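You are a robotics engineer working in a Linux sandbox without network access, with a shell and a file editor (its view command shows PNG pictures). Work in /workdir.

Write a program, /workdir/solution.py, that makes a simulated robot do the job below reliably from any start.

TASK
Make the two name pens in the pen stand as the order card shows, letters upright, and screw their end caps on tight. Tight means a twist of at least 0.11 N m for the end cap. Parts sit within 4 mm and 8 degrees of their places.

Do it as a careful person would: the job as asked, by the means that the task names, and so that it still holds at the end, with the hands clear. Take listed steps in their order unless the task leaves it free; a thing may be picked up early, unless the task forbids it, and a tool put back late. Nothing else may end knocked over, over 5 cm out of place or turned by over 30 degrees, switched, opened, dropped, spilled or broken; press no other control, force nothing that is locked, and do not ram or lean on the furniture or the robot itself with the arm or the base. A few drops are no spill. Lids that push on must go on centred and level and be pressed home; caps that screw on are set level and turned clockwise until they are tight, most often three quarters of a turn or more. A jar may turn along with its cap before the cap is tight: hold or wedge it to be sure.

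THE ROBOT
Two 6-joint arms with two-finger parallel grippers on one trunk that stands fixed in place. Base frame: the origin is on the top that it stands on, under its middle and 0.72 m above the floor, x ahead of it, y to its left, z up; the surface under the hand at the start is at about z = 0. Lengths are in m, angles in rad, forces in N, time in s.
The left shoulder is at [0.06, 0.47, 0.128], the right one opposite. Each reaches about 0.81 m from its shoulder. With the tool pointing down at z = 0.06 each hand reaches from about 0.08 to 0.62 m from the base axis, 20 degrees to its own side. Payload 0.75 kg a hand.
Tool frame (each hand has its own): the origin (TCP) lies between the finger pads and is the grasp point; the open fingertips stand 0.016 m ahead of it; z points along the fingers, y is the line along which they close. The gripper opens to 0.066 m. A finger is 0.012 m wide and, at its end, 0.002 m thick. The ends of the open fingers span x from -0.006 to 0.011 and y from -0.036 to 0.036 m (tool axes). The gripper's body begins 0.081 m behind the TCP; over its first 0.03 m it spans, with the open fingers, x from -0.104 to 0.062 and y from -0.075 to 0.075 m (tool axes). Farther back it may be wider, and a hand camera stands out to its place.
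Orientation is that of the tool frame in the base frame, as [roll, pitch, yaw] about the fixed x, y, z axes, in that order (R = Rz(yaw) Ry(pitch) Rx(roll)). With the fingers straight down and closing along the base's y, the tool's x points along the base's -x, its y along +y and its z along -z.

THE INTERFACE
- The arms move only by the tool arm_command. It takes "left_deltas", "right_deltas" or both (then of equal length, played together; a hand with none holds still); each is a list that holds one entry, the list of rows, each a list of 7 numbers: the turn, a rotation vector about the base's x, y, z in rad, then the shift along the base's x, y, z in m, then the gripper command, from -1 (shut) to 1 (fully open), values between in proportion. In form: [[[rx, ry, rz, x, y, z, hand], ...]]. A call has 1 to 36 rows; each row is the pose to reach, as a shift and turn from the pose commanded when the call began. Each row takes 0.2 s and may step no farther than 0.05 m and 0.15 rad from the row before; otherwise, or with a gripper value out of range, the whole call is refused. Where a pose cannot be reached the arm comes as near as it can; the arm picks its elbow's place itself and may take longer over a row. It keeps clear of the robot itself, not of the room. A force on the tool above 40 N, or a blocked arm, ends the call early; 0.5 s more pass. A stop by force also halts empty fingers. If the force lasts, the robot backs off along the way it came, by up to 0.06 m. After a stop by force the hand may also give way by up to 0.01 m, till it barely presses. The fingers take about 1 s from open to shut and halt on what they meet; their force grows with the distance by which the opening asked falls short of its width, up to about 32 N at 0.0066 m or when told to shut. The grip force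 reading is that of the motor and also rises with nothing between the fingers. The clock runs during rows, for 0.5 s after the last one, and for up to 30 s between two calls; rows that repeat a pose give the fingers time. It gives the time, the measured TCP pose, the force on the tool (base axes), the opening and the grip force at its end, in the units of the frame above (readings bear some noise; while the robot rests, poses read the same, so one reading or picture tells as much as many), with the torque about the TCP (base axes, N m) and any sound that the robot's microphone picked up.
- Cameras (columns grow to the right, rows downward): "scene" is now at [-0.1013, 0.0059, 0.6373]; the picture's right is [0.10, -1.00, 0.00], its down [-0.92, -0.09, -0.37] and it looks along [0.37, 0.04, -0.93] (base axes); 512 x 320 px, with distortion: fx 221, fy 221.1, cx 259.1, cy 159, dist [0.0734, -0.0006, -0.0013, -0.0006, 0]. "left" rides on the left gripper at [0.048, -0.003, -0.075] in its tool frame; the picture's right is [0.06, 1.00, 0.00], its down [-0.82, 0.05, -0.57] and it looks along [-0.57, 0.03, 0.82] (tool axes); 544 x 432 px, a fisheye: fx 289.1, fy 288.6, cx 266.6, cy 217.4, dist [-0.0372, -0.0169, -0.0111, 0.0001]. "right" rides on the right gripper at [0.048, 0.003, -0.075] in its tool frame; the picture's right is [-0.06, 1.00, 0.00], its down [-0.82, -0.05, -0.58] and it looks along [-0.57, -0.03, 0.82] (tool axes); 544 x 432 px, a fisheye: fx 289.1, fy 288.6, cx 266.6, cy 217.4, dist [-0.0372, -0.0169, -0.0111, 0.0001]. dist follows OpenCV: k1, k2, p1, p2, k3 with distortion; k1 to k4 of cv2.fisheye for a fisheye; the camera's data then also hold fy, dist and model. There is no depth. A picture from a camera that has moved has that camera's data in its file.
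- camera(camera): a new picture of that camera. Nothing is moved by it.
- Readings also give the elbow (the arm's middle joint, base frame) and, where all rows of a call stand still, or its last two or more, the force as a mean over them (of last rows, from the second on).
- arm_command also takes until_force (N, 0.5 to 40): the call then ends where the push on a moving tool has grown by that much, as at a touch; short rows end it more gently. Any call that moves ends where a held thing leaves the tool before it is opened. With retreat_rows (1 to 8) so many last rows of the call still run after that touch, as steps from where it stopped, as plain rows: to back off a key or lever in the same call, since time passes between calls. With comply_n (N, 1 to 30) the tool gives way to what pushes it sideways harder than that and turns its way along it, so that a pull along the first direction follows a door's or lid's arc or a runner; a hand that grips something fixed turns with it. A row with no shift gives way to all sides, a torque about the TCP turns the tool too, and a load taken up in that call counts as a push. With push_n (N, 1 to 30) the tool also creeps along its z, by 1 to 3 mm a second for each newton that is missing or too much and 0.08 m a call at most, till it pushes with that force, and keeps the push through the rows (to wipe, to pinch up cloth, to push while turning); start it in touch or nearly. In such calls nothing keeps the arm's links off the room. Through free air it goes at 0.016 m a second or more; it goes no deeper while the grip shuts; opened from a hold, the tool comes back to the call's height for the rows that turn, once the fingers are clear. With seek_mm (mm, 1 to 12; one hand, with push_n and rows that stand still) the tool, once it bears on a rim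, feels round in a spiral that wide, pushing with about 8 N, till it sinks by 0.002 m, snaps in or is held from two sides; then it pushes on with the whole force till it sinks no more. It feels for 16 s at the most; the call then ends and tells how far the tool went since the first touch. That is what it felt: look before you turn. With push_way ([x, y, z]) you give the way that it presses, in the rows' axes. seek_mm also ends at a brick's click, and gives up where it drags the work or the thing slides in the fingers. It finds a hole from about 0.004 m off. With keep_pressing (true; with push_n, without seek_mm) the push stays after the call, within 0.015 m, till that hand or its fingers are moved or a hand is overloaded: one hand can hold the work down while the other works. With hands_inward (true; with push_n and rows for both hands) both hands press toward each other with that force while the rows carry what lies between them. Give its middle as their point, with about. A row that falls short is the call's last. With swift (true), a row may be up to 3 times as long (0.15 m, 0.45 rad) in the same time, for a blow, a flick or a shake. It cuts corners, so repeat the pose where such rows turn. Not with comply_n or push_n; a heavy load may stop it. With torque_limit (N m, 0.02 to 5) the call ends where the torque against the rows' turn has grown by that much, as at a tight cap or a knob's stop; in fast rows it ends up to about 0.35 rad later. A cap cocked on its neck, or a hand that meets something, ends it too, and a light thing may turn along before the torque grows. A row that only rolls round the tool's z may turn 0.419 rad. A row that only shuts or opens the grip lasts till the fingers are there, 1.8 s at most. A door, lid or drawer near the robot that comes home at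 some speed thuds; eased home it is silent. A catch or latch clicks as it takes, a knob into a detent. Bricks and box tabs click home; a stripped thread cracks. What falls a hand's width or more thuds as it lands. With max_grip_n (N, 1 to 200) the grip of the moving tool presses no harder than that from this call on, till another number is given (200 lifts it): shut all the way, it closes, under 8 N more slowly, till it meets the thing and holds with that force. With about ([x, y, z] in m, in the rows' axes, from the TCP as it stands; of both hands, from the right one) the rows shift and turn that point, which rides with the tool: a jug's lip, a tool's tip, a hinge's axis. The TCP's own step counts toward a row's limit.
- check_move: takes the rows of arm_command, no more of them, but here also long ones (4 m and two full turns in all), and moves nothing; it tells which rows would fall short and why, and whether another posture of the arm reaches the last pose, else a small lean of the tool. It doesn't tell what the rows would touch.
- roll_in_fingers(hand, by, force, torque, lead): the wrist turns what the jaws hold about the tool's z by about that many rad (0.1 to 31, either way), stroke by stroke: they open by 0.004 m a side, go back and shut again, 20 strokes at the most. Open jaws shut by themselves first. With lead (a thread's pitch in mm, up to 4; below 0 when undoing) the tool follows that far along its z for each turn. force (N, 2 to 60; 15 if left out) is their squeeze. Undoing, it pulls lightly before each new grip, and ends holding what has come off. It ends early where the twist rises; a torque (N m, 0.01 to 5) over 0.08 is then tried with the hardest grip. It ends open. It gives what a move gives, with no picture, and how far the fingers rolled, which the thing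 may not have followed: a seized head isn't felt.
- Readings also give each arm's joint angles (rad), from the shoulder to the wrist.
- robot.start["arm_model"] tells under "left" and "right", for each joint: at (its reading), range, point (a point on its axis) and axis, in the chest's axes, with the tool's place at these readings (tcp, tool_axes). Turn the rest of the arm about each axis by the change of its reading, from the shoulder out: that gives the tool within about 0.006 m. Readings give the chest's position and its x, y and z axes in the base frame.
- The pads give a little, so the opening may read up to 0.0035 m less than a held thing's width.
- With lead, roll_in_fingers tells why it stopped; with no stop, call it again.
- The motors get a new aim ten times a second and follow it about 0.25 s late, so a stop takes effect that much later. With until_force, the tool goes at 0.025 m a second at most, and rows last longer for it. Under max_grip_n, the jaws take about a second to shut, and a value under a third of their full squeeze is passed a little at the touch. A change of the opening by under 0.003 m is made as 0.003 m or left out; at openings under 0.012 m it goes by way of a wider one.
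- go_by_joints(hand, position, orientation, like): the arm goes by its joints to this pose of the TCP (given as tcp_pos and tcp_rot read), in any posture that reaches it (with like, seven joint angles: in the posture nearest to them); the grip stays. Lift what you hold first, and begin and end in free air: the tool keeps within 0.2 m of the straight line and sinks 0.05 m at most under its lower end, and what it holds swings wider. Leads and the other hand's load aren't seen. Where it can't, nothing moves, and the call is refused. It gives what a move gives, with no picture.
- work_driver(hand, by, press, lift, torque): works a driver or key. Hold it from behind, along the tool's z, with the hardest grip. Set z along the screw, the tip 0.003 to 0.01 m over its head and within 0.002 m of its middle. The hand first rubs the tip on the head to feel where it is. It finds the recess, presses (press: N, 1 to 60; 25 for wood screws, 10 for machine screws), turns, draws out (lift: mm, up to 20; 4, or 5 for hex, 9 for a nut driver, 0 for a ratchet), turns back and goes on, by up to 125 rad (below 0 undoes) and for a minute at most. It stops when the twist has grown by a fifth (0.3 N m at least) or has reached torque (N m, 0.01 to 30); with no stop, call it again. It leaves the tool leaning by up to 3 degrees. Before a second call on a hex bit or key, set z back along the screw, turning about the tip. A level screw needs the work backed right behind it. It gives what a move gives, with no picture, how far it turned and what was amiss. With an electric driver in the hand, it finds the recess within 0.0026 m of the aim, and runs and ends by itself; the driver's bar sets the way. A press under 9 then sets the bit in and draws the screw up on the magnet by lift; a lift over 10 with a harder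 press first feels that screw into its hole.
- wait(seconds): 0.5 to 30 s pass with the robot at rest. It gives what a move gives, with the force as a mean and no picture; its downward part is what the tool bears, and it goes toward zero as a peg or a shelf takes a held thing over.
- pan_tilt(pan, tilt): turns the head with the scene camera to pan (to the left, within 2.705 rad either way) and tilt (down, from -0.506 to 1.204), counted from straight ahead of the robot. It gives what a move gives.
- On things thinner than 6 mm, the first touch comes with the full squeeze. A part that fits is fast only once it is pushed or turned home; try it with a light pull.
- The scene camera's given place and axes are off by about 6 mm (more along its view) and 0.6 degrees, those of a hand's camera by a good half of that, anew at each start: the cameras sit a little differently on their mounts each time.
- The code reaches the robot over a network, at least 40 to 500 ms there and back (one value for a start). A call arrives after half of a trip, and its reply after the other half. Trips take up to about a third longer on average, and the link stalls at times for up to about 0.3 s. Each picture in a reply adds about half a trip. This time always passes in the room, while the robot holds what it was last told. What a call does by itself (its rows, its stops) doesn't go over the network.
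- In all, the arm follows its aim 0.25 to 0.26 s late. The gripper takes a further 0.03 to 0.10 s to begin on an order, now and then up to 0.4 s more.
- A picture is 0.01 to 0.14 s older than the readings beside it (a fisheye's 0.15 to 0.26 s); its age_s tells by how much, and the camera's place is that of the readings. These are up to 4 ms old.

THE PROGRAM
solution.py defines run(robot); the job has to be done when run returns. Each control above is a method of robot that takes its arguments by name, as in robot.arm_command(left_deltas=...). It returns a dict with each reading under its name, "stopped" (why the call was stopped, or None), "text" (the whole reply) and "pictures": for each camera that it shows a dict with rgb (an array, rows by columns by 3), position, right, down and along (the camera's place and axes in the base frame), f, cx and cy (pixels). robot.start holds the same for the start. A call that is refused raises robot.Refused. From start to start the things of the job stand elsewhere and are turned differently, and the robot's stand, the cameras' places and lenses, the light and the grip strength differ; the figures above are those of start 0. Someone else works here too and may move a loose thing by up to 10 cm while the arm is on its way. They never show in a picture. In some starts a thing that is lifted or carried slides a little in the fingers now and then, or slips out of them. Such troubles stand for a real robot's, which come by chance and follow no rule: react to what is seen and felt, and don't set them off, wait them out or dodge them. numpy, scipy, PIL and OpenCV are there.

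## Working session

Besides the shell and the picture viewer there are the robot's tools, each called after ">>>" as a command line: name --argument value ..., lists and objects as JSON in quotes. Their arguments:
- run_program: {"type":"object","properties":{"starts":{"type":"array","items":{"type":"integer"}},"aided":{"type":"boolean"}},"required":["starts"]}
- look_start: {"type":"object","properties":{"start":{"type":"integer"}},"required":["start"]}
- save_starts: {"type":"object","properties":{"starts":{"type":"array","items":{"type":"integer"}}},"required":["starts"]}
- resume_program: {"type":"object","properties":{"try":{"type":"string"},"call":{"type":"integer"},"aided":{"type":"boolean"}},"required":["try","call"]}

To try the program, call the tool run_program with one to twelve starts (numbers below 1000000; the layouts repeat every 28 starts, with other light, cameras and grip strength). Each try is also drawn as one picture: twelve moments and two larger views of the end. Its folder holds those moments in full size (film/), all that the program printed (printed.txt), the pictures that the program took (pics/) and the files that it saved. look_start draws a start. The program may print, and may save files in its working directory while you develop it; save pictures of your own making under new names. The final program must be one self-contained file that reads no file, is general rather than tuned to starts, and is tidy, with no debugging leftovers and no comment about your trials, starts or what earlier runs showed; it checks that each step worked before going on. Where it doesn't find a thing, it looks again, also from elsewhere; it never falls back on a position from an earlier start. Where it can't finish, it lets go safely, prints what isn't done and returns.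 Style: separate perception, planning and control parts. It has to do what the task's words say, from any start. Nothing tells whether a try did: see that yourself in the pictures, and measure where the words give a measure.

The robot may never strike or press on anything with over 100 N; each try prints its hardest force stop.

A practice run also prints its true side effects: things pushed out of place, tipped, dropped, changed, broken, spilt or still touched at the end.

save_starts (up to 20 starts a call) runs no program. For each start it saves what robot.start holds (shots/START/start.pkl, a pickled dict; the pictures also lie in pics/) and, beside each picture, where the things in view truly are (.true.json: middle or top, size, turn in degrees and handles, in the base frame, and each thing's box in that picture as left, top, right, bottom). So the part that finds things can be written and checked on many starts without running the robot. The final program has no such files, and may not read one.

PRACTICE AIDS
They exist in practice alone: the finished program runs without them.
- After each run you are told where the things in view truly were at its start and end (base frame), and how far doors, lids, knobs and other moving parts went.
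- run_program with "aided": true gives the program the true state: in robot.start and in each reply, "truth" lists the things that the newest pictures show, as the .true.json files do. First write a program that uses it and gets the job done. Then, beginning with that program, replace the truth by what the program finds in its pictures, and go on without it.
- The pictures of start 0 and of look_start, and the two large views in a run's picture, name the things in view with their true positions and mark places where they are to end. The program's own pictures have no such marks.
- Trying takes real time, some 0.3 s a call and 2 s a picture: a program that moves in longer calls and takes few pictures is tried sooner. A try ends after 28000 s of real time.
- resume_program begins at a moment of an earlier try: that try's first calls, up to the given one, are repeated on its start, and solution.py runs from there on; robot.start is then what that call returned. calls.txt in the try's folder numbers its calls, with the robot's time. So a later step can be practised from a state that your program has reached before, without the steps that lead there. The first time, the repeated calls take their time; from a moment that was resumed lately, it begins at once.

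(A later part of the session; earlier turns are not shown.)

```bash
cd /workdir && cat src/35_room* src/45_letters* src/48_bench* src/48_closeups*
```

```text
# ---- The stand and the order card

STAND_TOP = 0.0465
CARD_WIDTH, CARD_HEIGHT = 0.42, 0.28
HOLE = turned_shape([(6.8, 0)])


def find_stand(view):
    """Rough middles of the two holes, by matching the stand's top in a view from above."""
    step, best = 0.002, (0.3, None)
    xs, ys = np.arange(0.05, 0.5, step), np.arange(-0.4, 0.4, step)
    top = view.sample(grid(UP * STAND_TOP, X, Y, xs, ys))
    offsets = grid(np.zeros(3), X, Y, np.arange(-14, 15) * step, np.arange(-40, 41) * step)
    for yaw in np.radians(np.arange(-40, 41, 2)):
        across, along, _ = np.moveaxis(offsets @ axis_turn(2, yaw), -1, 0)
        model = np.full(offsets.shape, (190, 135, 75), np.float32)
        model[np.hypot(abs(along) - 0.045, across) < 0.007] = 40, 25, 10
        model[(abs(along - 0.064) < 0.004) & (abs(across) < 0.015)] = 50, 160, 145
        model[(abs(along + 0.064) < 0.004) & (abs(across) < 0.015)] = 135, 70, 150
        _, score, _, (column, row) = cv2.minMaxLoc(cv2.matchTemplate(top, cv2.GaussianBlur(model, (0, 0), 1), cv2.TM_CCOEFF_NORMED))
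        if score > best[0]:
            middle, half = np.array([xs[row + 14], ys[column + 40], STAND_TOP]), 0.045 * level(yaw + np.pi / 2)
            best = score, {TEAL: middle + half, PURPLE: middle - half}
    return best[1]


def refine_hole(views, hole, ways):
    return fit_outline(views, HOLE, hole, np.eye(3), shifts(*ways), DARK).position


def find_card(view):
    """The middle and the heading of the line along which the card's face meets the table."""
    step, best = 0.004, (0.0, None)
    xs, ys = np.arange(0.25, 0.85, step), np.arange(-0.7, 0.8, step)
    table = grid(np.zeros(3), X, Y, xs, ys)
    colours = view.sample(table)
    paper = (WHITE(colours) * (tones(colours)[0] > -0.2) * view.frames(table, 1)).astype(np.float32)
    offsets = grid(np.zeros(3), X, Y, np.arange(-30, 31) * step, np.arange(-65, 66) * step)
    for yaw in np.radians(np.arange(-24, 25, 1.5)):
        behind, along, _ = np.moveaxis(offsets @ axis_turn(2, yaw), -1, 0)
        beside = abs(along) > CARD_WIDTH / 2
        model = np.where(beside | (behind < 0), -3.0 * (abs(behind + 0.005) < 0.025), np.exp(-np.abs(behind) / 0.03))
        _, score, _, (column, row) = cv2.minMaxLoc(cv2.matchTemplate(paper, model.astype(np.float32), cv2.TM_CCORR))
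        if score > max(best[0], 100):
            best = score, (np.array([xs[row + 30], ys[column + 65], 0.0]), yaw)
    return best[1]


# ---- Letter beads: their faces, and what is written on them

LETTERS = "PEBLSOT"
FACE_STEP, FACE_RADIUS = 0.0004, 26    # faces are compared as pictures of 53 by 53 steps


def arc(x, y, half_width, half_height, start, end):
    angles = np.radians(np.linspace(start, end, 16))
    return [*zip(x + half_width * np.cos(angles), y + half_height * np.sin(angles))]


# Middle lines of the letters' strokes, in mm from the middle of the face, y up.
STROKES = {
    "P": [[(-2.4, -4.4), (-2.4, 3.7), *arc(0.7, 1.5, 2.3, 2.2, 90, -90), (-2.4, -0.7)]],
    "E": [[(3.3, 3.7), (-2.4, 3.7), (-2.4, -3.7), (3.5, -3.7)], [(-2.4, 0.1), (3.0, 0.1)]],
    "B": [[(-2.7, 0.1), (-2.7, 3.7), *arc(0.6, 1.9, 2.0, 1.8, 90, -90), (-2.7, 0.1)],
          [(-2.7, 0.1), (-2.7, -3.7), *arc(0.8, -1.8, 2.2, 1.9, -90, 90)]],
    "L": [[(-2.2, 4.4), (-2.2, -3.7), (3.3, -3.7)]],
    "S": [arc(0, 2.0, 2.5, 1.8, 15, 255) + arc(0, -1.9, 2.8, 1.9, 75, -170)],
    "O": [arc(0, 0, 3.5, 3.8, 0, 180) + arc(0, 0, 3.5, 3.8, 180, 360)],
    "T": [[(-3.7, 3.7), (3.7, 3.7)], [(0, 3.7), (0, -4.4)]],
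}
FACE_SPAN = np.arange(-FACE_RADIUS, FACE_RADIUS + 1) * FACE_STEP
FACE_NORMALS = np.vstack([np.eye(3), -np.eye(3)])


def disc(radius):
    return np.clip(0.5 + (radius - np.hypot(*np.meshgrid(FACE_SPAN, FACE_SPAN))) / 0.0008, 0, 1).astype(np.float32)


def letter_ink(letter):
    ink = np.zeros((8 * len(FACE_SPAN),) * 2, np.uint8)
    for stroke in STROKES[letter]:
        points = (np.array(stroke) * [1, -1.04] * 0.001 / FACE_STEP + FACE_RADIUS + 0.5) * 8
        cv2.polylines(ink, [points.astype(np.int32)], False, 1, thickness=int(8 * 0.0018 / FACE_STEP))
    return cv2.resize(ink.astype(np.float32), None, fx=1 / 8, fy=1 / 8, interpolation=cv2.INTER_AREA)


def top_model(yaw):
    edge = np.abs(grid(np.zeros(3), X, Y, FACE_SPAN, FACE_SPAN) @ axis_turn(2, yaw)).max(-1)
    return np.clip(0.5 + (0.0073 - edge) / 0.0008, 0, 1).astype(np.float32) - 1.3 * disc(0.0018)


INKS = [letter_ink(letter) for letter in LETTERS]
TOP_YAWS = np.radians(np.arange(0, 90, 3))
TOP_MODELS = [top_model(yaw) for yaw in TOP_YAWS]


def best_match(picture, model):
    """The best correlation of a model with a picture, and its offset from the middle in rows and columns."""
    scores = np.pad(cv2.matchTemplate(picture, model, cv2.TM_CCOEFF_NORMED), 1, "reflect")
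    row, column = np.add(np.unravel_index(scores[1:-1, 1:-1].argmax(), np.subtract(scores.shape, 2)), 1)
    before, peak, after = np.transpose([scores[row - 1:row + 2, column], scores[row, column - 1:column + 2]])
    fine = 0.5 * (before - after) / np.minimum(before - 2 * peak + after, -1e-9)
    return peak[0], [row, column] + fine - (np.array(scores.shape) - 1) / 2


def face_picture(view, centre, down, right, radius):
    span = np.arange(-radius, radius + 1) * FACE_STEP
    return np.sqrt(view.sample(grid(centre, down, right, span, span))[..., 2].clip(0))


def unshaded(picture):
    return picture - cv2.GaussianBlur(picture, (0, 0), 5)


def fit_cube(view, position, reach):
    """A cube on the table, by its bright top."""
    picture = face_picture(view, position + UP * CUBE.height / 2, X, Y, FACE_RADIUS + int(reach / FACE_STEP))
    scores, offsets = zip(*(best_match(picture, model) for model in TOP_MODELS))
    best = np.argmax(scores)
    return Fit(position + np.append(offsets[best] * FACE_STEP, 0), axis_turn(2, TOP_YAWS[best]), scores[best])


def read_cube(view, position, frame):
    """Evidence for each letter (columns) with each of the cube's faces (rows) as its upper one."""
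    evidence, axes = np.zeros((len(FACE_NORMALS), len(LETTERS))), FACE_NORMALS @ frame.T
    sight, pixel = unit(view.position - position), view.pixel_size(position)
    for normal in axes[axes @ sight > 0.25]:
        weight = min(1.0, (CUBE.width * (normal @ sight) / pixel / 20) ** 2)
        for row, up in zip(evidence, axes):
            is_end = abs(up @ normal) > 0.5
            up = axes[np.argmin(np.abs(axes @ normal))] if is_end else up
            right = np.cross(up, normal)
            picture = face_picture(view, position + normal * CUBE.width / 2, -up, right, 17)
            picture = unshaded(np.minimum(picture, np.percentile(picture[4:-4, 4:-4], 80)))
            blurs = [0.6 * pixel / FACE_STEP / np.linalg.norm(np.cross(sight, way)) for way in (right, up)]
            models = [unshaded(cv2.GaussianBlur(-ink, (0, 0), blurs[0], sigmaY=blurs[1])[9:-9, 9:-9])[3:-3, 3:-3]
                      for ink in ([disc(0.0018)] if is_end else INKS)]
            row -= weight * np.log(1.02 - np.maximum([best_match(picture, model)[0] for model in models], 0) ** 2)
    return evidence


# ---- What is known about the bench

PEN_BELOW, PEN_ABOVE = 0.045, 0.145    # from the middle of the barrel to the nib and to the rod's tip
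ROD_TOP, ROD_LENGTH = 0.194, 0.109     # of a pen that stands in its hole


@dataclass(eq=False)
class Part:
    kind: Kind
    position: np.ndarray
    frame: np.ndarray = field(default_factory=lambda: np.eye(3))
    letters: np.ndarray = field(default_factory=lambda: np.zeros(len(LETTERS)))    # evidence for each
    weight: float = 0.0
    sighted: list = field(default_factory=list)    # (view, place)

    def balls(self):
        if self.kind not in PENS:
            return np.array([[*self.position, (0.66 if self.kind is CUBE else 0.52) * self.kind.width]])
        along = [self.position + self.frame[:, 2] * z for z in (0.006 - PEN_BELOW, 0.032, PEN_ABOVE)]
        return np.vstack([balls_along(along[0], along[1], 0.007), balls_along(along[1], along[2], 0.003)])


class Bench:
    """The fixed things, the parts that lie loose, and what is on the pens that stand."""

    def __init__(self, arms, post_top):
        self.bases = [arm.kin.shoulder * [1, 1, 0] for arm in arms]
        self.post_top = post_top
        self.holes = self.card = None
        self.parts = []
        self.stacks, self.finished = {}, []
        self.order = list(PENS)

    def stand_frame(self):
        return axis_turn(2, heading(self.holes[TEAL] - self.holes[PURPLE]) - np.pi / 2)

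    def space(self, extra_balls=(), without=()):
        """The obstacles, but for some parts or standing pens."""
        columns = [[0, 0, 0.054, 0.045], [0, 0, 0.045, 0.065], [0, 0, 0.036, 0.115]]
        boxes = [(np.array([0.78, 0, 0.5]), np.eye(3), np.array([0.15, 1.0, 0.5]))]
        for base in self.bases:
            columns += [[*base[:2], 0.108, 0.012], [*base[:2], 0.07, 0.086], [*base[:2], 0.058, 0.18]]
            boxes.append((base + [-0.13, 0, 0], np.eye(3), np.array([0.075, 0.065, 0.058])))
        if self.card is not None:
            axes = axis_turn(2, self.card[1]) @ axis_turn(1, 0.17)
            half = np.array([0.06, CARD_WIDTH / 2 + 0.01, CARD_HEIGHT / 2 + 0.02])
            boxes.append((self.card[0] + axes @ [half[0] - 0.005, 0, CARD_HEIGHT / 2], axes, half))
        if self.holes is not None:
            middle = (self.holes[TEAL] + self.holes[PURPLE]) / 2 * [1, 1, 0]
            boxes += [(middle, self.stand_frame(), np.array(half)) for half in ([0.023, 0.076, STAND_TOP], [0.035, 0.095, 0.007])]
        for pen, stack in self.stacks.items():
            if pen not in without:
                columns += [[*self.holes[pen][:2], 0.007, ROD_TOP + 0.002]]
                columns += [[*self.holes[pen][:2], 0.014, self.stack_top(pen)]] if stack else []
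        balls = [balls_along([0, 0, 0.11], self.post_top, 0.034), [[*self.post_top, 0.08]], *extra_balls]
        balls += [part.balls() for part in self.parts if part not in without]
        return Space(np.vstack(balls), np.array(columns), boxes)

    def lacks(self, kind):
        """How many parts of this kind are neither in their places nor on the map."""
        placed = [*self.stacks, *(kind_of(item) for stack in self.stacks.values() for item in stack)]
        return wanted(kind) - placed.count(kind) - sum(part.kind is kind for part in self.parts)

    def stack_top(self, pen):
        return ROD_TOP - ROD_LENGTH + sum(kind_of(item).height for item in self.stacks[pen])

    def letter_of(self, cube):
        """The letter of a cube on the map, when the letters still needed are shared out best."""
        cubes = [part for part in self.parts if part.kind is CUBE]
        needed = [item for pen in PENS for item in ORDER[pen][len(self.stacks.get(pen, [])):] if isinstance(item, str)]
        evidence = np.array([part.letters - part.letters.max() for part in cubes])[:, [LETTERS.index(letter) for letter in needed]]
        return {cubes[row]: needed[column] for row, column in zip(*linear_sum_assignment(-evidence))}.get(cube)

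    def offers(self, item):
        """The parts on the map that are this entry of the order."""
        return [part for part in self.parts if part.kind is kind_of(item) and (part.kind is not CUBE or self.letter_of(part) == item)]

    def pen_of(self, part):
        """The pen that a part belongs to; None for a cap."""
        item = self.letter_of(part) if part.kind is CUBE else part.kind
        return next((pen for pen in PENS if item in (pen, *ORDER[pen])), None)

    def foreseen(self, pens, parts):
        """The bench as it would be with these pens threaded and these parts loose."""
        bench = copy.copy(self)
        bench.stacks, bench.parts = {pen: ORDER[pen] for pen in pens}, parts
        return bench

    def fixtures(self):
        """The obstacles that are no loose parts."""
        return self.space(without=self.parts)

    def sightings(self, view):
        """The view's sightings that lie on the open table, in free sight."""
        found, space = sightings(view), self.fixtures()
        if not found:
            return []
        places = np.array([place for _, place in found])
        lines = places[:, None] + np.linspace(0.003, 0.3, 50)[:, None] * unit(view.position - places)[:, None]
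        reach = np.linalg.norm(view.position - places, axis=1)[:, None] > np.linspace(0.003, 0.3, 50)
        free = space.gaps(lines, np.where(reach, -0.003, -1.0)) > 0
        free &= (places[:, 0] > -0.14) & (np.abs(places[:, 1]) < 0.66)
        return [sighting for sighting, is_free in zip(found, free) if is_free]


def kind_of(item):
    """The kind of an entry of the order."""
    return CUBE if isinstance(item, str) else item


def gather(bench, views, gate=0.012):
    """Parts from the sightings that agree between views, the best attested first."""
    found = [(spot, place, view) for view in views for spot, place in bench.sightings(view)]
    parts = []
    for kind in KINDS:
        own = [entry for entry in found if entry[0].kind is kind]
        places = np.array([place for _, place, _ in own]).reshape(-1, 3)
        pixels = np.array([view.pixel_size(place) for _, place, view in own])
        weights = 1 / (1 + (pixels / 0.001) ** 2)
        near = cdist(places, places) < gate + 2 * np.maximum.outer(pixels, pixels)
        while weights.any():
            members = near[np.argmax(near @ weights * (weights > 0))] & (weights > 0)
            position = np.average(places[members], 0, weights[members])
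            sighted = [(own[i][2], places[i]) for i in np.flatnonzero(members)]
            parts.append(Part(kind, position, weight=weights[members].sum(), sighted=sighted))
            weights[members] = 0
    return sorted(parts, key=lambda part: -part.weight)


def wanted(kind):
    """How many parts of this kind the order takes."""
    return 1 if kind in PENS else 2 if kind is CAP else sum(kind_of(item) is kind for items in ORDER.values() for item in items)


def locate(view, part, reach):
    """The pose of a part on the table, as one close picture shows it."""
    if part.kind is CUBE:
        return fit_cube(view, part.position, reach)
    if part.kind in PENS:
        return fit_outline([view], BARREL, part.position, part.frame, shifts(X * reach, Y * reach) + turns(UP * 0.12), part.kind.colour)
    shape, colour = (CAP_TOP, None) if part.kind is CAP else (part.kind.shape, part.kind.colour)
    fit = search_outline([view], shape, part.position, reach, 0.0, colour)
    return Fit(fit.position, part.frame, fit.score)


def pen_frame(yaw):
    """The frame of a pen that lies with its rod toward this heading."""
    return axis_turn(2, yaw) @ axis_turn(1, np.pi / 2)


def find_pen_heading(part):
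    """Where the rod points, from all views that sighted the barrel."""
    yaws, scores = np.radians(np.arange(0, 360, 1.5)), 0
    along, across = level(yaws)[:, None], level(yaws + np.pi / 2)[:, None]
    for view, place in part.sighted:
        def covered(offset):
            colours = view.sample(place + np.linspace(0.045, 0.14, 30)[:, None] * along + offset * across)
            return 1 - np.maximum(BARE_WOOD(colours), MAT(colours))
        rod = (covered(0) - np.maximum(covered(-0.007), covered(0.007))).clip(0).mean(1)
        barrel = part.kind.colour(view.sample(place + np.linspace(-0.028, 0.028, 12)[:, None] * along)).mean(1)
        scores += (rod + 2 * barrel) / view.pixel_size(place)
    return yaws[np.argmax(scores)]


def refine(part):
    """Settle the pose of a gathered part, and read it, from the views that sighted it."""
    if part.kind in PENS:
        part.frame = pen_frame(find_pen_heading(part))
    fits = [(view, locate(view, Part(part.kind, place, part.frame), 0.004))
            for view, place in part.sighted if view.pixel_size(place) < 0.0016]
    fits = [(view, fit) for view, fit in fits if fit.score > part.kind.least_score]
    if not fits:
        return
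    weights = np.array([view.pixel_size(part.position) ** -2 for view, _ in fits])
    part.position = np.average([fit.position for _, fit in fits], 0, weights)
    if part.kind is CUBE:
        part.frame = axis_turn(2, np.angle(weights @ np.exp([4j * heading(fit.frame[:, 0]) for _, fit in fits])) / 4)
        part.letters = sum(read_cube(view, fit.position, part.frame)[2] for view, fit in fits)


def overlap(a, b):
    balls_a, balls_b = a.balls(), b.balls()
    return (cdist(balls_a[:, :3], balls_b[:, :3]) - balls_a[:, 3:] - balls_b[:, 3]).min() < 0


def add_parts(bench, views):
    """Enter the parts that these views show and that the bench still lacks."""
    for part in sorted(gather(bench, views), key=lambda part: (part.kind is CAP, -part.weight)):
        if part.weight > 0.3 and bench.lacks(part.kind):
            refine(part)
            part.sighted = []
            if not any(overlap(part, other) for other in bench.parts):
                bench.parts.append(part)


# ---- Close looks: a part in the fingers, a barrel over its hole, the tip of a rod

BARREL_END = turned_shape([(6.05, 0), (6.05, 26)])


def across(view, point):
    """The horizontal direction at right angles to the line of sight."""
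    return unit(np.cross(point - view.position, UP))


def past_fingers(opening):
    """A test for outline points that the fingers of the camera's own hand do not hide."""
    def usable(view, points, normals):
        tcp, tool = view.arm.kin.pose(view.q)
        lines = (points + 0.0007 * normals)[:, None] + np.linspace(0.001, 0.06, 40)[:, None] * unit(view.position - points)[:, None]
        x, y, z = np.moveaxis((lines - tcp) @ tool, -1, 0)
        back, out = 0.016 - z, np.abs(y) - opening / 2
        return ~((back > -0.0012) & (np.abs(x - 0.003) < 0.0067 + 0.37 * back) & (out > 0.087 * back - 0.0003) & (out < 0.0032 + 0.5 * back)).any(1)
    return usable


def find_in_hand(view, hold, opening, reach):
    """The pose, in the tool's frame, of a part that may have slid in the fingers."""
    tcp, tool = view.arm.kin.pose(view.q)
    kind, position = hold.kind, tcp + tool @ hold.point
    slide = np.cross(unit(position - view.position), tool[:, 1])
    freedom = shifts(slide * reach, tool[:, 1] * 0.0015) + swelling(0.0004)
    fit = fit_outline([view], kind.shape, position, tool @ hold.turn, freedom, None, past_fingers(opening))
    return Fit((fit.position - tcp) @ tool, tool.T @ fit.frame, fit.score, fit.swelling)


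def picture_axes(view, point):
    """The level and the rising direction at right angles to the line of sight."""
    side = across(view, point)
    return np.array([side, np.cross(side, unit(point - view.position))])


def find_barrel(view, foot, reach=0.004):
    """The lower end of an upright barrel; nothing is learnt along the line of sight."""
    side = across(view, foot)
    freedom = shifts(side * reach, UP * 0.003) + turns(np.cross(UP, side) * 0.08) + swelling(0.0003)
    return fit_outline([view], BARREL_END, foot, np.eye(3), freedom, None, lambda view, points, normals: normals[:, 2] < 0.5)


def barrel_error(views, holes, hole, foot):
    """From two sides: where a barrel's foot is, counted from the hole, and the turn that sets it upright.

    Each view has its own idea of where the hole is, which takes the errors of its arm out.
    """
    fits = [find_barrel(view, foot + own - hole) for view, own in zip(views, holes)]
    if min(fit.score for fit in fits) < 0.4:
        return None
    axes = np.array([picture_axes(view, foot) * [[1], [0.15]] for view in views])
    offsets = apply(axes, np.array([fit.position for fit in fits]) - holes)
    leans = [fit.frame[:, 2] @ side for fit, side in zip(fits, axes[:, 0])]
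    return np.linalg.lstsq(axes.reshape(-1, 3), offsets.ravel())[0], np.cross(np.linalg.lstsq(axes[:, 0], leans)[0], UP)


def rod_shape(length):
    return turned_shape([(0.6, 0), (1.2, -0.6), (1.5, -1.5), (1.5, -1000 * length)])


def not_below(view, points, normals):
    return normals[:, 2] > -0.3


def refine_tip(views, rod, length):
    """The tip of a standing rod, of which this length is bare, from a good guess."""
    freedom = shifts(X * 0.002, Y * 0.002) + turns(X * 0.02, Y * 0.02)
    return fit_outline(views, rod_shape(min(length - 0.003, 0.025)), rod.position, rod.frame, freedom, None, not_below)


def find_tip(views, upright, length):
    """The tip of a rod whose pen may lean any way in its hole."""
    def leaning(way):
        return np.array([*way, *np.cross(UP, way) / (ROD_TOP - STAND_TOP / 2), 0])

    steps, shape = np.arange(-2, 3) * 0.0045, rod_shape(min(length - 0.003, 0.05))
    freedom = [leaning(X * 0.003), leaning(Y * 0.003), *turns(X * 0.012, Y * 0.012)]
    fits = [fit_outline(views, shape, upright + way, rotation(leaning(way)[3:6]), freedom, None, not_below)
            for way in grid(np.zeros(3), X, Y, steps, steps).reshape(-1, 3)]
    return refine_tip(views, max(fits, key=lambda fit: fit.score), length)


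def find_on_rod(views, kind, position, opening, rise=0.0):
    """A round bead on a standing pen."""
    return search_outline(views, kind.shape, position, 0.009, rise, kind.colour, past_fingers(opening))


def tops_stack(views, kind, position):
    """Whether two views agree that the uppermost bead on a rod is at about this place, and not lower."""
    first, second = fits = [locate(view, Part(kind, position), 0.01) for view in views]
    note("stack", "%.2f %.2f" % (first.score, second.score), (first.position - position) * 1e3, (second.position - first.position) * 1e3)
    return min(fit.score for fit in fits) > 0.3 and np.linalg.norm(first.position - second.position) < 0.0024
```

```bash
cd /workdir && cat src/49_calibration* src/50_space*
```

```text
# ---- Calibration of both arms and the scene camera on the beads that lie about

MARK_KINDS = (CUBE, PINK, YELLOW, TEAL, PURPLE)
FINGERTIPS = np.array([[0.0088, -0.033, 0.016], [0.0088, 0.033, 0.016]])    # their near corners, wide open


def find_fingertips(arm, views):
    """The directions in which the hand's camera sees the corners of its open fingers."""
    backdrop = np.percentile([view.rgb.mean(2) for view in views], 80, axis=0)
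    corners = []
    for tip in FINGERTIPS:
        column, row = arm.lens.pixels((tip - arm.mount[0]) @ arm.mount[1]).astype(int) - 40
        patch = cv2.resize(backdrop[row:row + 80, column:column + 80], None, fx=4, fy=4, interpolation=cv2.INTER_CUBIC)
        rows, columns = np.nonzero(patch < np.percentile(patch, [2, 90]).mean())
        best = np.argmin(rows + 0.6 * np.sign(tip[1]) * columns)
        corners.append([column + (columns[best] - 1.5) / 4, row + (rows[best] - 1.5) / 4])
    return arm.lens.directions(corners)


@dataclass
class Match:
    """A mark as one view shows it."""
    view: View
    mark: Part
    direction: np.ndarray
    doubt: float


def match_roughly(view, marks):
    """The marks that an uncalibrated view shows, told by their pattern."""
    found = [(spot.kind, place) for spot, place in sightings(view, slack=0.15) if spot.kind in MARK_KINDS]
    if len(found) < 4:
        return []
    seen, expected = view.toward([place for _, place in found]), view.toward([mark.position for mark in marks])
    unlike = 9.0 * np.array([[mark.kind is not kind for kind, _ in found] for mark in marks])
    best = 3.0, []
    for i, j in np.argwhere(cdist(expected, seen) + unlike < 0.2):
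        turn = rotation(np.cross(expected[i], seen[j]))
        for gate in (0.07, 0.05, 0.035):
            misses = cdist(expected @ turn.T, seen) + unlike
            rows, columns = linear_sum_assignment(np.minimum(misses, gate))
            near = misses[rows, columns] < gate
            rows, columns = rows[near], columns[near]
            if len(rows) < 3:
                break
            turn = Rotation.align_vectors(seen[columns], expected[rows])[0].as_matrix()
        score = (1 - 0.5 * misses[rows, columns] / gate).sum() - 3 * np.linalg.norm(rotation_vector(turn))
        if score > best[0]:
            best = score, [Match(view, marks[row], seen[column], 3.0) for row, column in zip(rows, columns)]
    return best[1]


def match_closely(mark):
    """A mark in the views that sighted it, measured finely where they are sharp enough."""
    matches = []
    for view, place in mark.sighted:
        fit = locate(view, Part(mark.kind, place), 0.004) if mark.kind not in PENS and view.pixel_size(place) < 0.0016 else None
        is_fine = fit is not None and fit.score > mark.kind.least_score
        matches.append(Match(view, mark, view.toward(fit.position if is_fine else place), 1.0 if is_fine else 4.0))
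    return matches


def adjust(arms, head, marks, matches):
    """Bundle adjustment of the arms' errors, the head's error and the marks' places."""
    groups = [[match for match in matches if match.view.arm is owner] for owner in (*arms, head)]
    data = [(owner, *map(np.array, zip(*[(m.view.q, marks.index(m.mark), m.direction, m.doubt) for m in group])))
            for owner, group in zip((*arms, head), groups) if group]
    places = np.array([mark.position for mark in marks])
    spreads = [Kinematics.ERROR_SPREAD, Kinematics.ERROR_SPREAD, Head.ERROR_SPREAD, np.full(2 * len(marks), 0.03)]
    spread = np.concatenate(spreads)

    def take(x):
        *arm_errors, head.errors, moves = np.split(x * spread, np.cumsum([len(part) for part in spreads[:-1]]))
        for arm, errors in zip(arms, arm_errors):
            arm.kin.set_errors(errors)
        return places + np.pad(moves.reshape(-1, 2), ((0, 0), (0, 1)))

    def residuals(x):
        points, parts = take(x), [x]
        for arm in arms:
            position, frame = arm.camera_in_hand()
            parts.append((unit((FINGERTIPS - position) @ frame) - arm.fingertips).ravel() / 0.002)
        for owner, q, numbers, seen, doubt in data:
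            position, frame = owner.camera_pose(q)
            lines = apply(transpose(frame), points[numbers] - position)
            misses = (unit(lines) - seen) / (doubt * (0.0011 + 0.0003 / np.linalg.norm(lines, axis=1)))[:, None]
            squares = (misses ** 2).sum(1, keepdims=True) / 4 + 1e-12
            parts.append((misses * np.sqrt(np.log1p(squares) / squares)).ravel())
        return np.concatenate(parts)

    first = np.concatenate([arms[0].kin.errors, arms[1].kin.errors, head.errors, np.zeros(2 * len(marks))]) / spread
    for mark, place in zip(marks, take(least_squares(residuals, first, max_nfev=60).x)):
        mark.position = place


def calibrate(arms, head, bench, overviews, views):
    for arm in arms:
        arm.fingertips = find_fingertips(arm, [view for view in views if view.arm is arm])
    marks = [part for part in gather(bench, overviews) if part.kind in MARK_KINDS]
    matches = [match for view in views for match in match_roughly(view, marks)]
    matches += [match for mark in marks for match in match_closely(mark)]
    for again in (True, True, False):
        adjust(arms, head, marks, matches)
        for view in overviews + views:
            view.update()
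        if again:
            marks = [part for part in gather(bench, overviews + views) if part.kind in MARK_KINDS and len(part.sighted) > 2]
            matches = [match for mark in marks for match in match_closely(mark)]


# ============================================================================
# Planning
# ============================================================================

# Balls (x, y, z, radius in mm, tool frame) that cover a finger and the hand's body.
FINGER_BALLS = 1e-3 * np.array([
    [1, 1.5, 13.5, 2.5], [4, 1.5, 13.5, 2.5], [7, 1.5, 13.5, 2.5], [-1, 3, 6, 4.5], [8, 3, 6, 4.5],
    [-2, 5, -4, 7], [9, 5, -4, 7], [-6, 9, -19, 10], [11, 9, -19, 10],
    [-10, 14, -40, 15], [14, 14, -40, 15], [-10, 14, -62, 18], [14, 14, -62, 18]])
BODY_BALLS = 1e-3 * np.array(
    [[x, y, -92, 21] for x in (-14, 12) for y in (-62, -31, 0, 31, 62)]
    + [[51, 0, -84, 16], [42, 0, -112, 24], [-82, -10, -108, 28], [-82, 10, -108, 28], [-48, 0, -122, 26],
       [0, 0, -130, 42], [0, 0, -165, 38], [0, 0, -200, 38]])
NO_BALLS = np.zeros((0, 4))


def hand_balls(opening):
    finger = FINGER_BALLS + [0, opening / 2, 0, 0]
    return np.vstack([finger, finger * [1, -1, 1, 1], BODY_BALLS])


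def arm_balls(kin, q, hand):
    """Centres and radii of balls that cover the hand and the forearm."""
    elbow, wrist, tcp, frame = kin.links(q)
    fore = elbow[..., None, :] + np.linspace(0, 1, 7)[:-1, None] * (wrist - elbow)[..., None, :]
    centres = np.concatenate([tcp[..., None, :] + hand[:, :3] @ transpose(frame), fore], -2)
    return centres, np.concatenate([hand[:, 3], [0.055, 0.05, 0.04, 0.04, 0.04, 0.04]])


def whole_arm_balls(kin, q, hand):
    """An arm as an obstacle for the other."""
    return np.vstack([np.column_stack(arm_balls(kin, q, hand)), balls_along(kin.shoulder, kin.links(q)[0], 0.055)])


def park_posture(kin):
    yaw = -0.1 * np.sign(kin.shoulder[1])
    return kin.read_joints(kin.shoulder + 0.21 * level(yaw) + 0.08 * UP, tool_frame(yaw, 0.0))


def balls_along(a, b, radius):
    count = int(np.linalg.norm(np.subtract(b, a)) / max(radius, 0.004)) + 2
    return np.column_stack([np.linspace(a, b, count), np.full(count, radius)])


def box_gaps(outside):
    """Signed distances from a box, given those from each pair of its sides along the first axis."""
    return np.linalg.norm(np.maximum(outside, 0), axis=0) + np.minimum(outside.max(0), 0)


def keep_out_gaps(kin, q, hand):
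    """How far the hand is from the zone round the arm's base that the robot will not let it enter."""
    tcp, frame = kin.read_pose(q)
    centres = tcp[..., None, :] + hand[:, :3] @ transpose(frame)
    radius = np.minimum(0.103 + 0.45 * centres[..., 2], 0.116)
    outside = np.stack([np.linalg.norm((centres - kin.shoulder)[..., :2], axis=-1) - radius, centres[..., 2] - 0.086])
    return box_gaps(outside) - hand[:, 3]


@dataclass
class Space:
    """What an arm must keep clear of, besides the table."""
    balls: np.ndarray      # x, y, z, radius
    columns: np.ndarray    # x, y, radius, top
    boxes: list            # centre, axes, half sizes

    def gaps(self, centres, radii, floor=0.0):
        """The least gap for each set of balls; floor is the height at which each meets the table."""
        flat = centres.reshape(-1, 3)
        outside = np.stack([cdist(flat[:, :2], self.columns[:, :2]) - self.columns[:, 2], flat[:, 2:] - self.columns[:, 3]])
        gap = box_gaps(outside).min(1)
        for centre, axes, half in self.boxes:
            gap = np.minimum(gap, box_gaps((np.abs((flat - centre) @ axes) - half).T))
        near = self.balls[((self.balls[:, :3] > flat.min(0) - 0.15) & (self.balls[:, :3] < flat.max(0) + 0.15)).all(1)]
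        if len(near):
            gap = np.minimum(gap, (cdist(flat, near[:, :3]) - near[:, 3]).min(1))
        return (np.minimum(gap.reshape(centres.shape[:-1]), centres[..., 2] - floor) - radii).min(-1)

    def clearance(self, kin, q, hand, on_table=False):
        """The least gap of an arm in each posture.

        on_table lets the fingertips come down to the table and, if need be, try the rim of the keep-out zone.
        """
        centres, radii = arm_balls(kin, q, hand)
        daring = on_table & (radii < 0.012)
        elbow = centres[..., len(hand), :]
        upper_arm = segment_gaps(kin.shoulder, elbow, centres[..., :len(hand), :])[0] - hand[:, 3] - 0.04
        keep_out = keep_out_gaps(kin, q, hand)
        keep_out = np.where(daring[:len(hand)], np.maximum(keep_out, 0.0024 + keep_out / 8), keep_out)
        return np.minimum(self.gaps(centres, radii, -0.03 * daring), np.minimum(upper_arm, keep_out).min(-1))


JOINT_LEVERS = np.array([0.5, 0.5, 0.4, 0.15, 0.2, 0.1])


def joint_line(a, b, step=0.015):
    return np.linspace(a, b, int(np.abs(b - a) @ JOINT_LEVERS / step) + 2)


def find_route(kin, hand, space, start, goal, rng, margin=0.03):
    """A short chain of postures whose straight joint lines are free, or None.

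    The margin is asked for in full only away from the two ends.
    """
    ends = np.array([start, goal])
    (end_places, end_frames), end_gaps = kin.pose(ends), space.clearance(kin, ends, hand)

    def free(q):
        away = np.maximum(cdist(kin.pose(q)[0], end_places) - 0.01, 0)
        return space.clearance(kin, q, hand) >= np.minimum(margin, (end_gaps - 0.003 + 0.15 * away).min(1))

    def with_free(nodes, extra):
        extra = np.clip(extra[np.isfinite(extra).all(1)], kin.low, kin.high)
        return np.vstack([nodes, extra[free(extra)][:25]])

    lifted = kin.joints(end_places + np.array([0.05, 0.1, 0.17, 0.25])[:, None, None] * UP, end_frames).reshape(-1, 6)
    nodes, known = with_free(ends, np.vstack([lifted, park_posture(kin)])), {}
    for spread in (0.0, 0.05, 0.1, 0.03, 0.2, 0.1, 0.3, 0.4):
        if spread:
            first, second = rng.choice(nodes[:10], (2, 120))
            between = first + rng.uniform(0, 1, (120, 1)) * (second - first)
            nodes = with_free(nodes, between + rng.normal(0, spread, (120, 6)) / (JOINT_LEVERS + 0.2))
        cost = cdist(nodes * JOINT_LEVERS, nodes * JOINT_LEVERS) + 0.03
        cost += 2 * spread * cost ** 2
        for _ in range(80):
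            for (i, j), is_free in known.items():
                if not is_free:
                    cost[i, j] = cost[j, i] = 0
            before = dijkstra(cost, indices=0, return_predecessors=True)[1]
            if before[1] < 0:
                break
            chain = [1]
            while chain[0]:
                chain.insert(0, before[chain[0]])
            for edge in zip(chain, chain[1:]):
                if edge not in known:
                    known[edge] = free(joint_line(*nodes[list(edge)])).all()
                if not known[edge]:
                    break
            else:
                return nodes[chain]
    return None


def sight_postures(arm, target, rng, azimuth, elevation, distance, off_axis=0.55, count=6000):
    """Random postures whose camera sees the target from within these ranges."""
    azimuths, elevations, distances = (rng.uniform(*span, count) for span in (azimuth, elevation, distance))
    outward = level(azimuths) * np.cos(elevations)[:, None] + UP * np.sin(elevations)[:, None]
    facing = axis_turn(2, azimuths) @ axis_turn(1, -np.pi / 2 - elevations) @ axis_turn(2, rng.uniform(-np.pi, np.pi, count))
    aside = np.column_stack([rng.uniform(-off_axis, off_axis, (count, 2)), np.zeros(count)])
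    tools = facing @ rotation(aside) @ arm.mount[1].T
    q = arm.kin.joints(target + outward * distances[:, None] - tools @ arm.mount[0], tools)
    return q[arm.kin.room(q) > 0.05]


def segment_gaps(start, end, points):
    """How far sets of points are from line segments, and how far along these."""
    line, offset = end - start, points - np.asarray(start)[..., None, :]
    share = np.clip(np.einsum("...bi,...i->...b", offset, line) / (line * line).sum(-1)[..., None], 0, 1)
    return np.linalg.norm(offset - share[..., None] * line[..., None, :], axis=-1), share


def sight_gaps(cameras, target, centres, radii):
    """How far, seen at the target, the lines of sight pass by sets of balls."""
    gaps, share = segment_gaps(cameras, target, centres)
    return ((gaps - radii) / np.maximum(share, 0.3)).min(-1)


def in_sight(arm, q, points):
    """For each posture and point: whether the camera frames it, clear of the open fingers."""
    (camera, axes), (tcp, tool) = arm.camera_pose(q), arm.kin.pose(q)
    framed = arm.lens.holds(arm.lens.pixels((points - camera[:, None]) @ axes), 20)
    fingers = hand_balls(arm.opening)[:2 * len(FINGER_BALLS)]
    return framed & (sight_gaps(arm.mount[0], (points - tcp[:, None]) @ tool, fingers[:, :3], fingers[:, 3]) > 0.01)


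def survey_postures(arm, space, marks, cells, rng, count):
    """Postures that between them show these cells of the table and tell most about the arm's errors."""
    q = np.vstack([sight_postures(arm, target, rng, (-np.pi, np.pi), (0.7, 1.4), (0.16, 0.32), count=60)
                   for target in np.vstack([marks, cells[::3]])])
    q = q[arm.kin.pose(q)[1][:, 2, 2] < -0.45]
    q = rng.permutation(q[space.clearance(arm.kin, q, hand_balls(arm.FULL_OPENING)) > 0.06])[:400]
    cameras = arm.camera_pose(q)[0]
    covers = in_sight(arm, q, cells) & (cdist(cameras, cells) < 0.36)
    sharpness = in_sight(arm, q, marks) / (0.0003 + 0.002 * cdist(cameras, marks) ** 0.5 * (1 + cdist(cameras, marks) ** 2 / 0.2))

    def lines(errors):
        arm.kin.set_errors(errors)
        position, frame = arm.camera_pose(q)
        return unit((marks - position[:, None]) @ frame) * sharpness[..., None]

    errors = arm.kin.errors
    slopes = np.stack([lines(errors + 0.01 * step) for step in np.diag(Kinematics.ERROR_SPREAD)], -1)
    slopes = (slopes - lines(errors)[..., None]).reshape(len(q), -1, len(errors)) / 0.01
    gains = transpose(slopes) @ slopes
    known, worth, chosen = np.eye(len(errors)), np.full(len(cells), 25 / len(cells)), []
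    for _ in range(count):
        chosen.append(np.argmax(np.linalg.slogdet(known + gains)[1] + covers @ worth))
        known, worth = known + gains[chosen[-1]], worth * np.where(covers[chosen[-1]], 0.5, 1)
    tour, left = [arm.q], list(q[np.unique(chosen)])
    while left:
        tour.append(left.pop(int(np.argmin(np.abs(np.array(left) - tour[-1]).max(1)))))
    return tour[1:]


def witness_posture(arm, space, target, way, rng):
    """A posture whose camera looks at the target from the side of a heading, or None."""
    q = np.vstack([sight_postures(arm, target, rng, way + side * np.pi / 2 + np.array([-0.85, 0.85]), (0.1, 0.8), (0.11, 0.32))
                   for side in (1, -1)])
    q = q[in_sight(arm, q, target + np.outer([0, 0.025], UP)).all(1)]
    lines = arm.camera_pose(q)[0] - target
    order = np.argsort(np.linalg.norm(lines, axis=1) + 0.15 * np.abs(np.cos(heading(lines) - way)))
    for batch in np.array_split(order, len(order) // 300 + 1):
        if len(batch):
            sight = target + 0.012 * UP + np.linspace(0.035, 0.3, 50)[:, None] * unit(lines[batch])[:, None]
            radii = np.where(np.linspace(0.035, 0.3, 50) < np.linalg.norm(lines[batch], axis=1)[:, None], 0.008, -1.0)
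            good = (space.clearance(arm.kin, q[batch], arm.hand()) > 0.02) & (space.gaps(sight, radii) > 0)
            if good.any():
                return q[batch][good][0]
    return None
```

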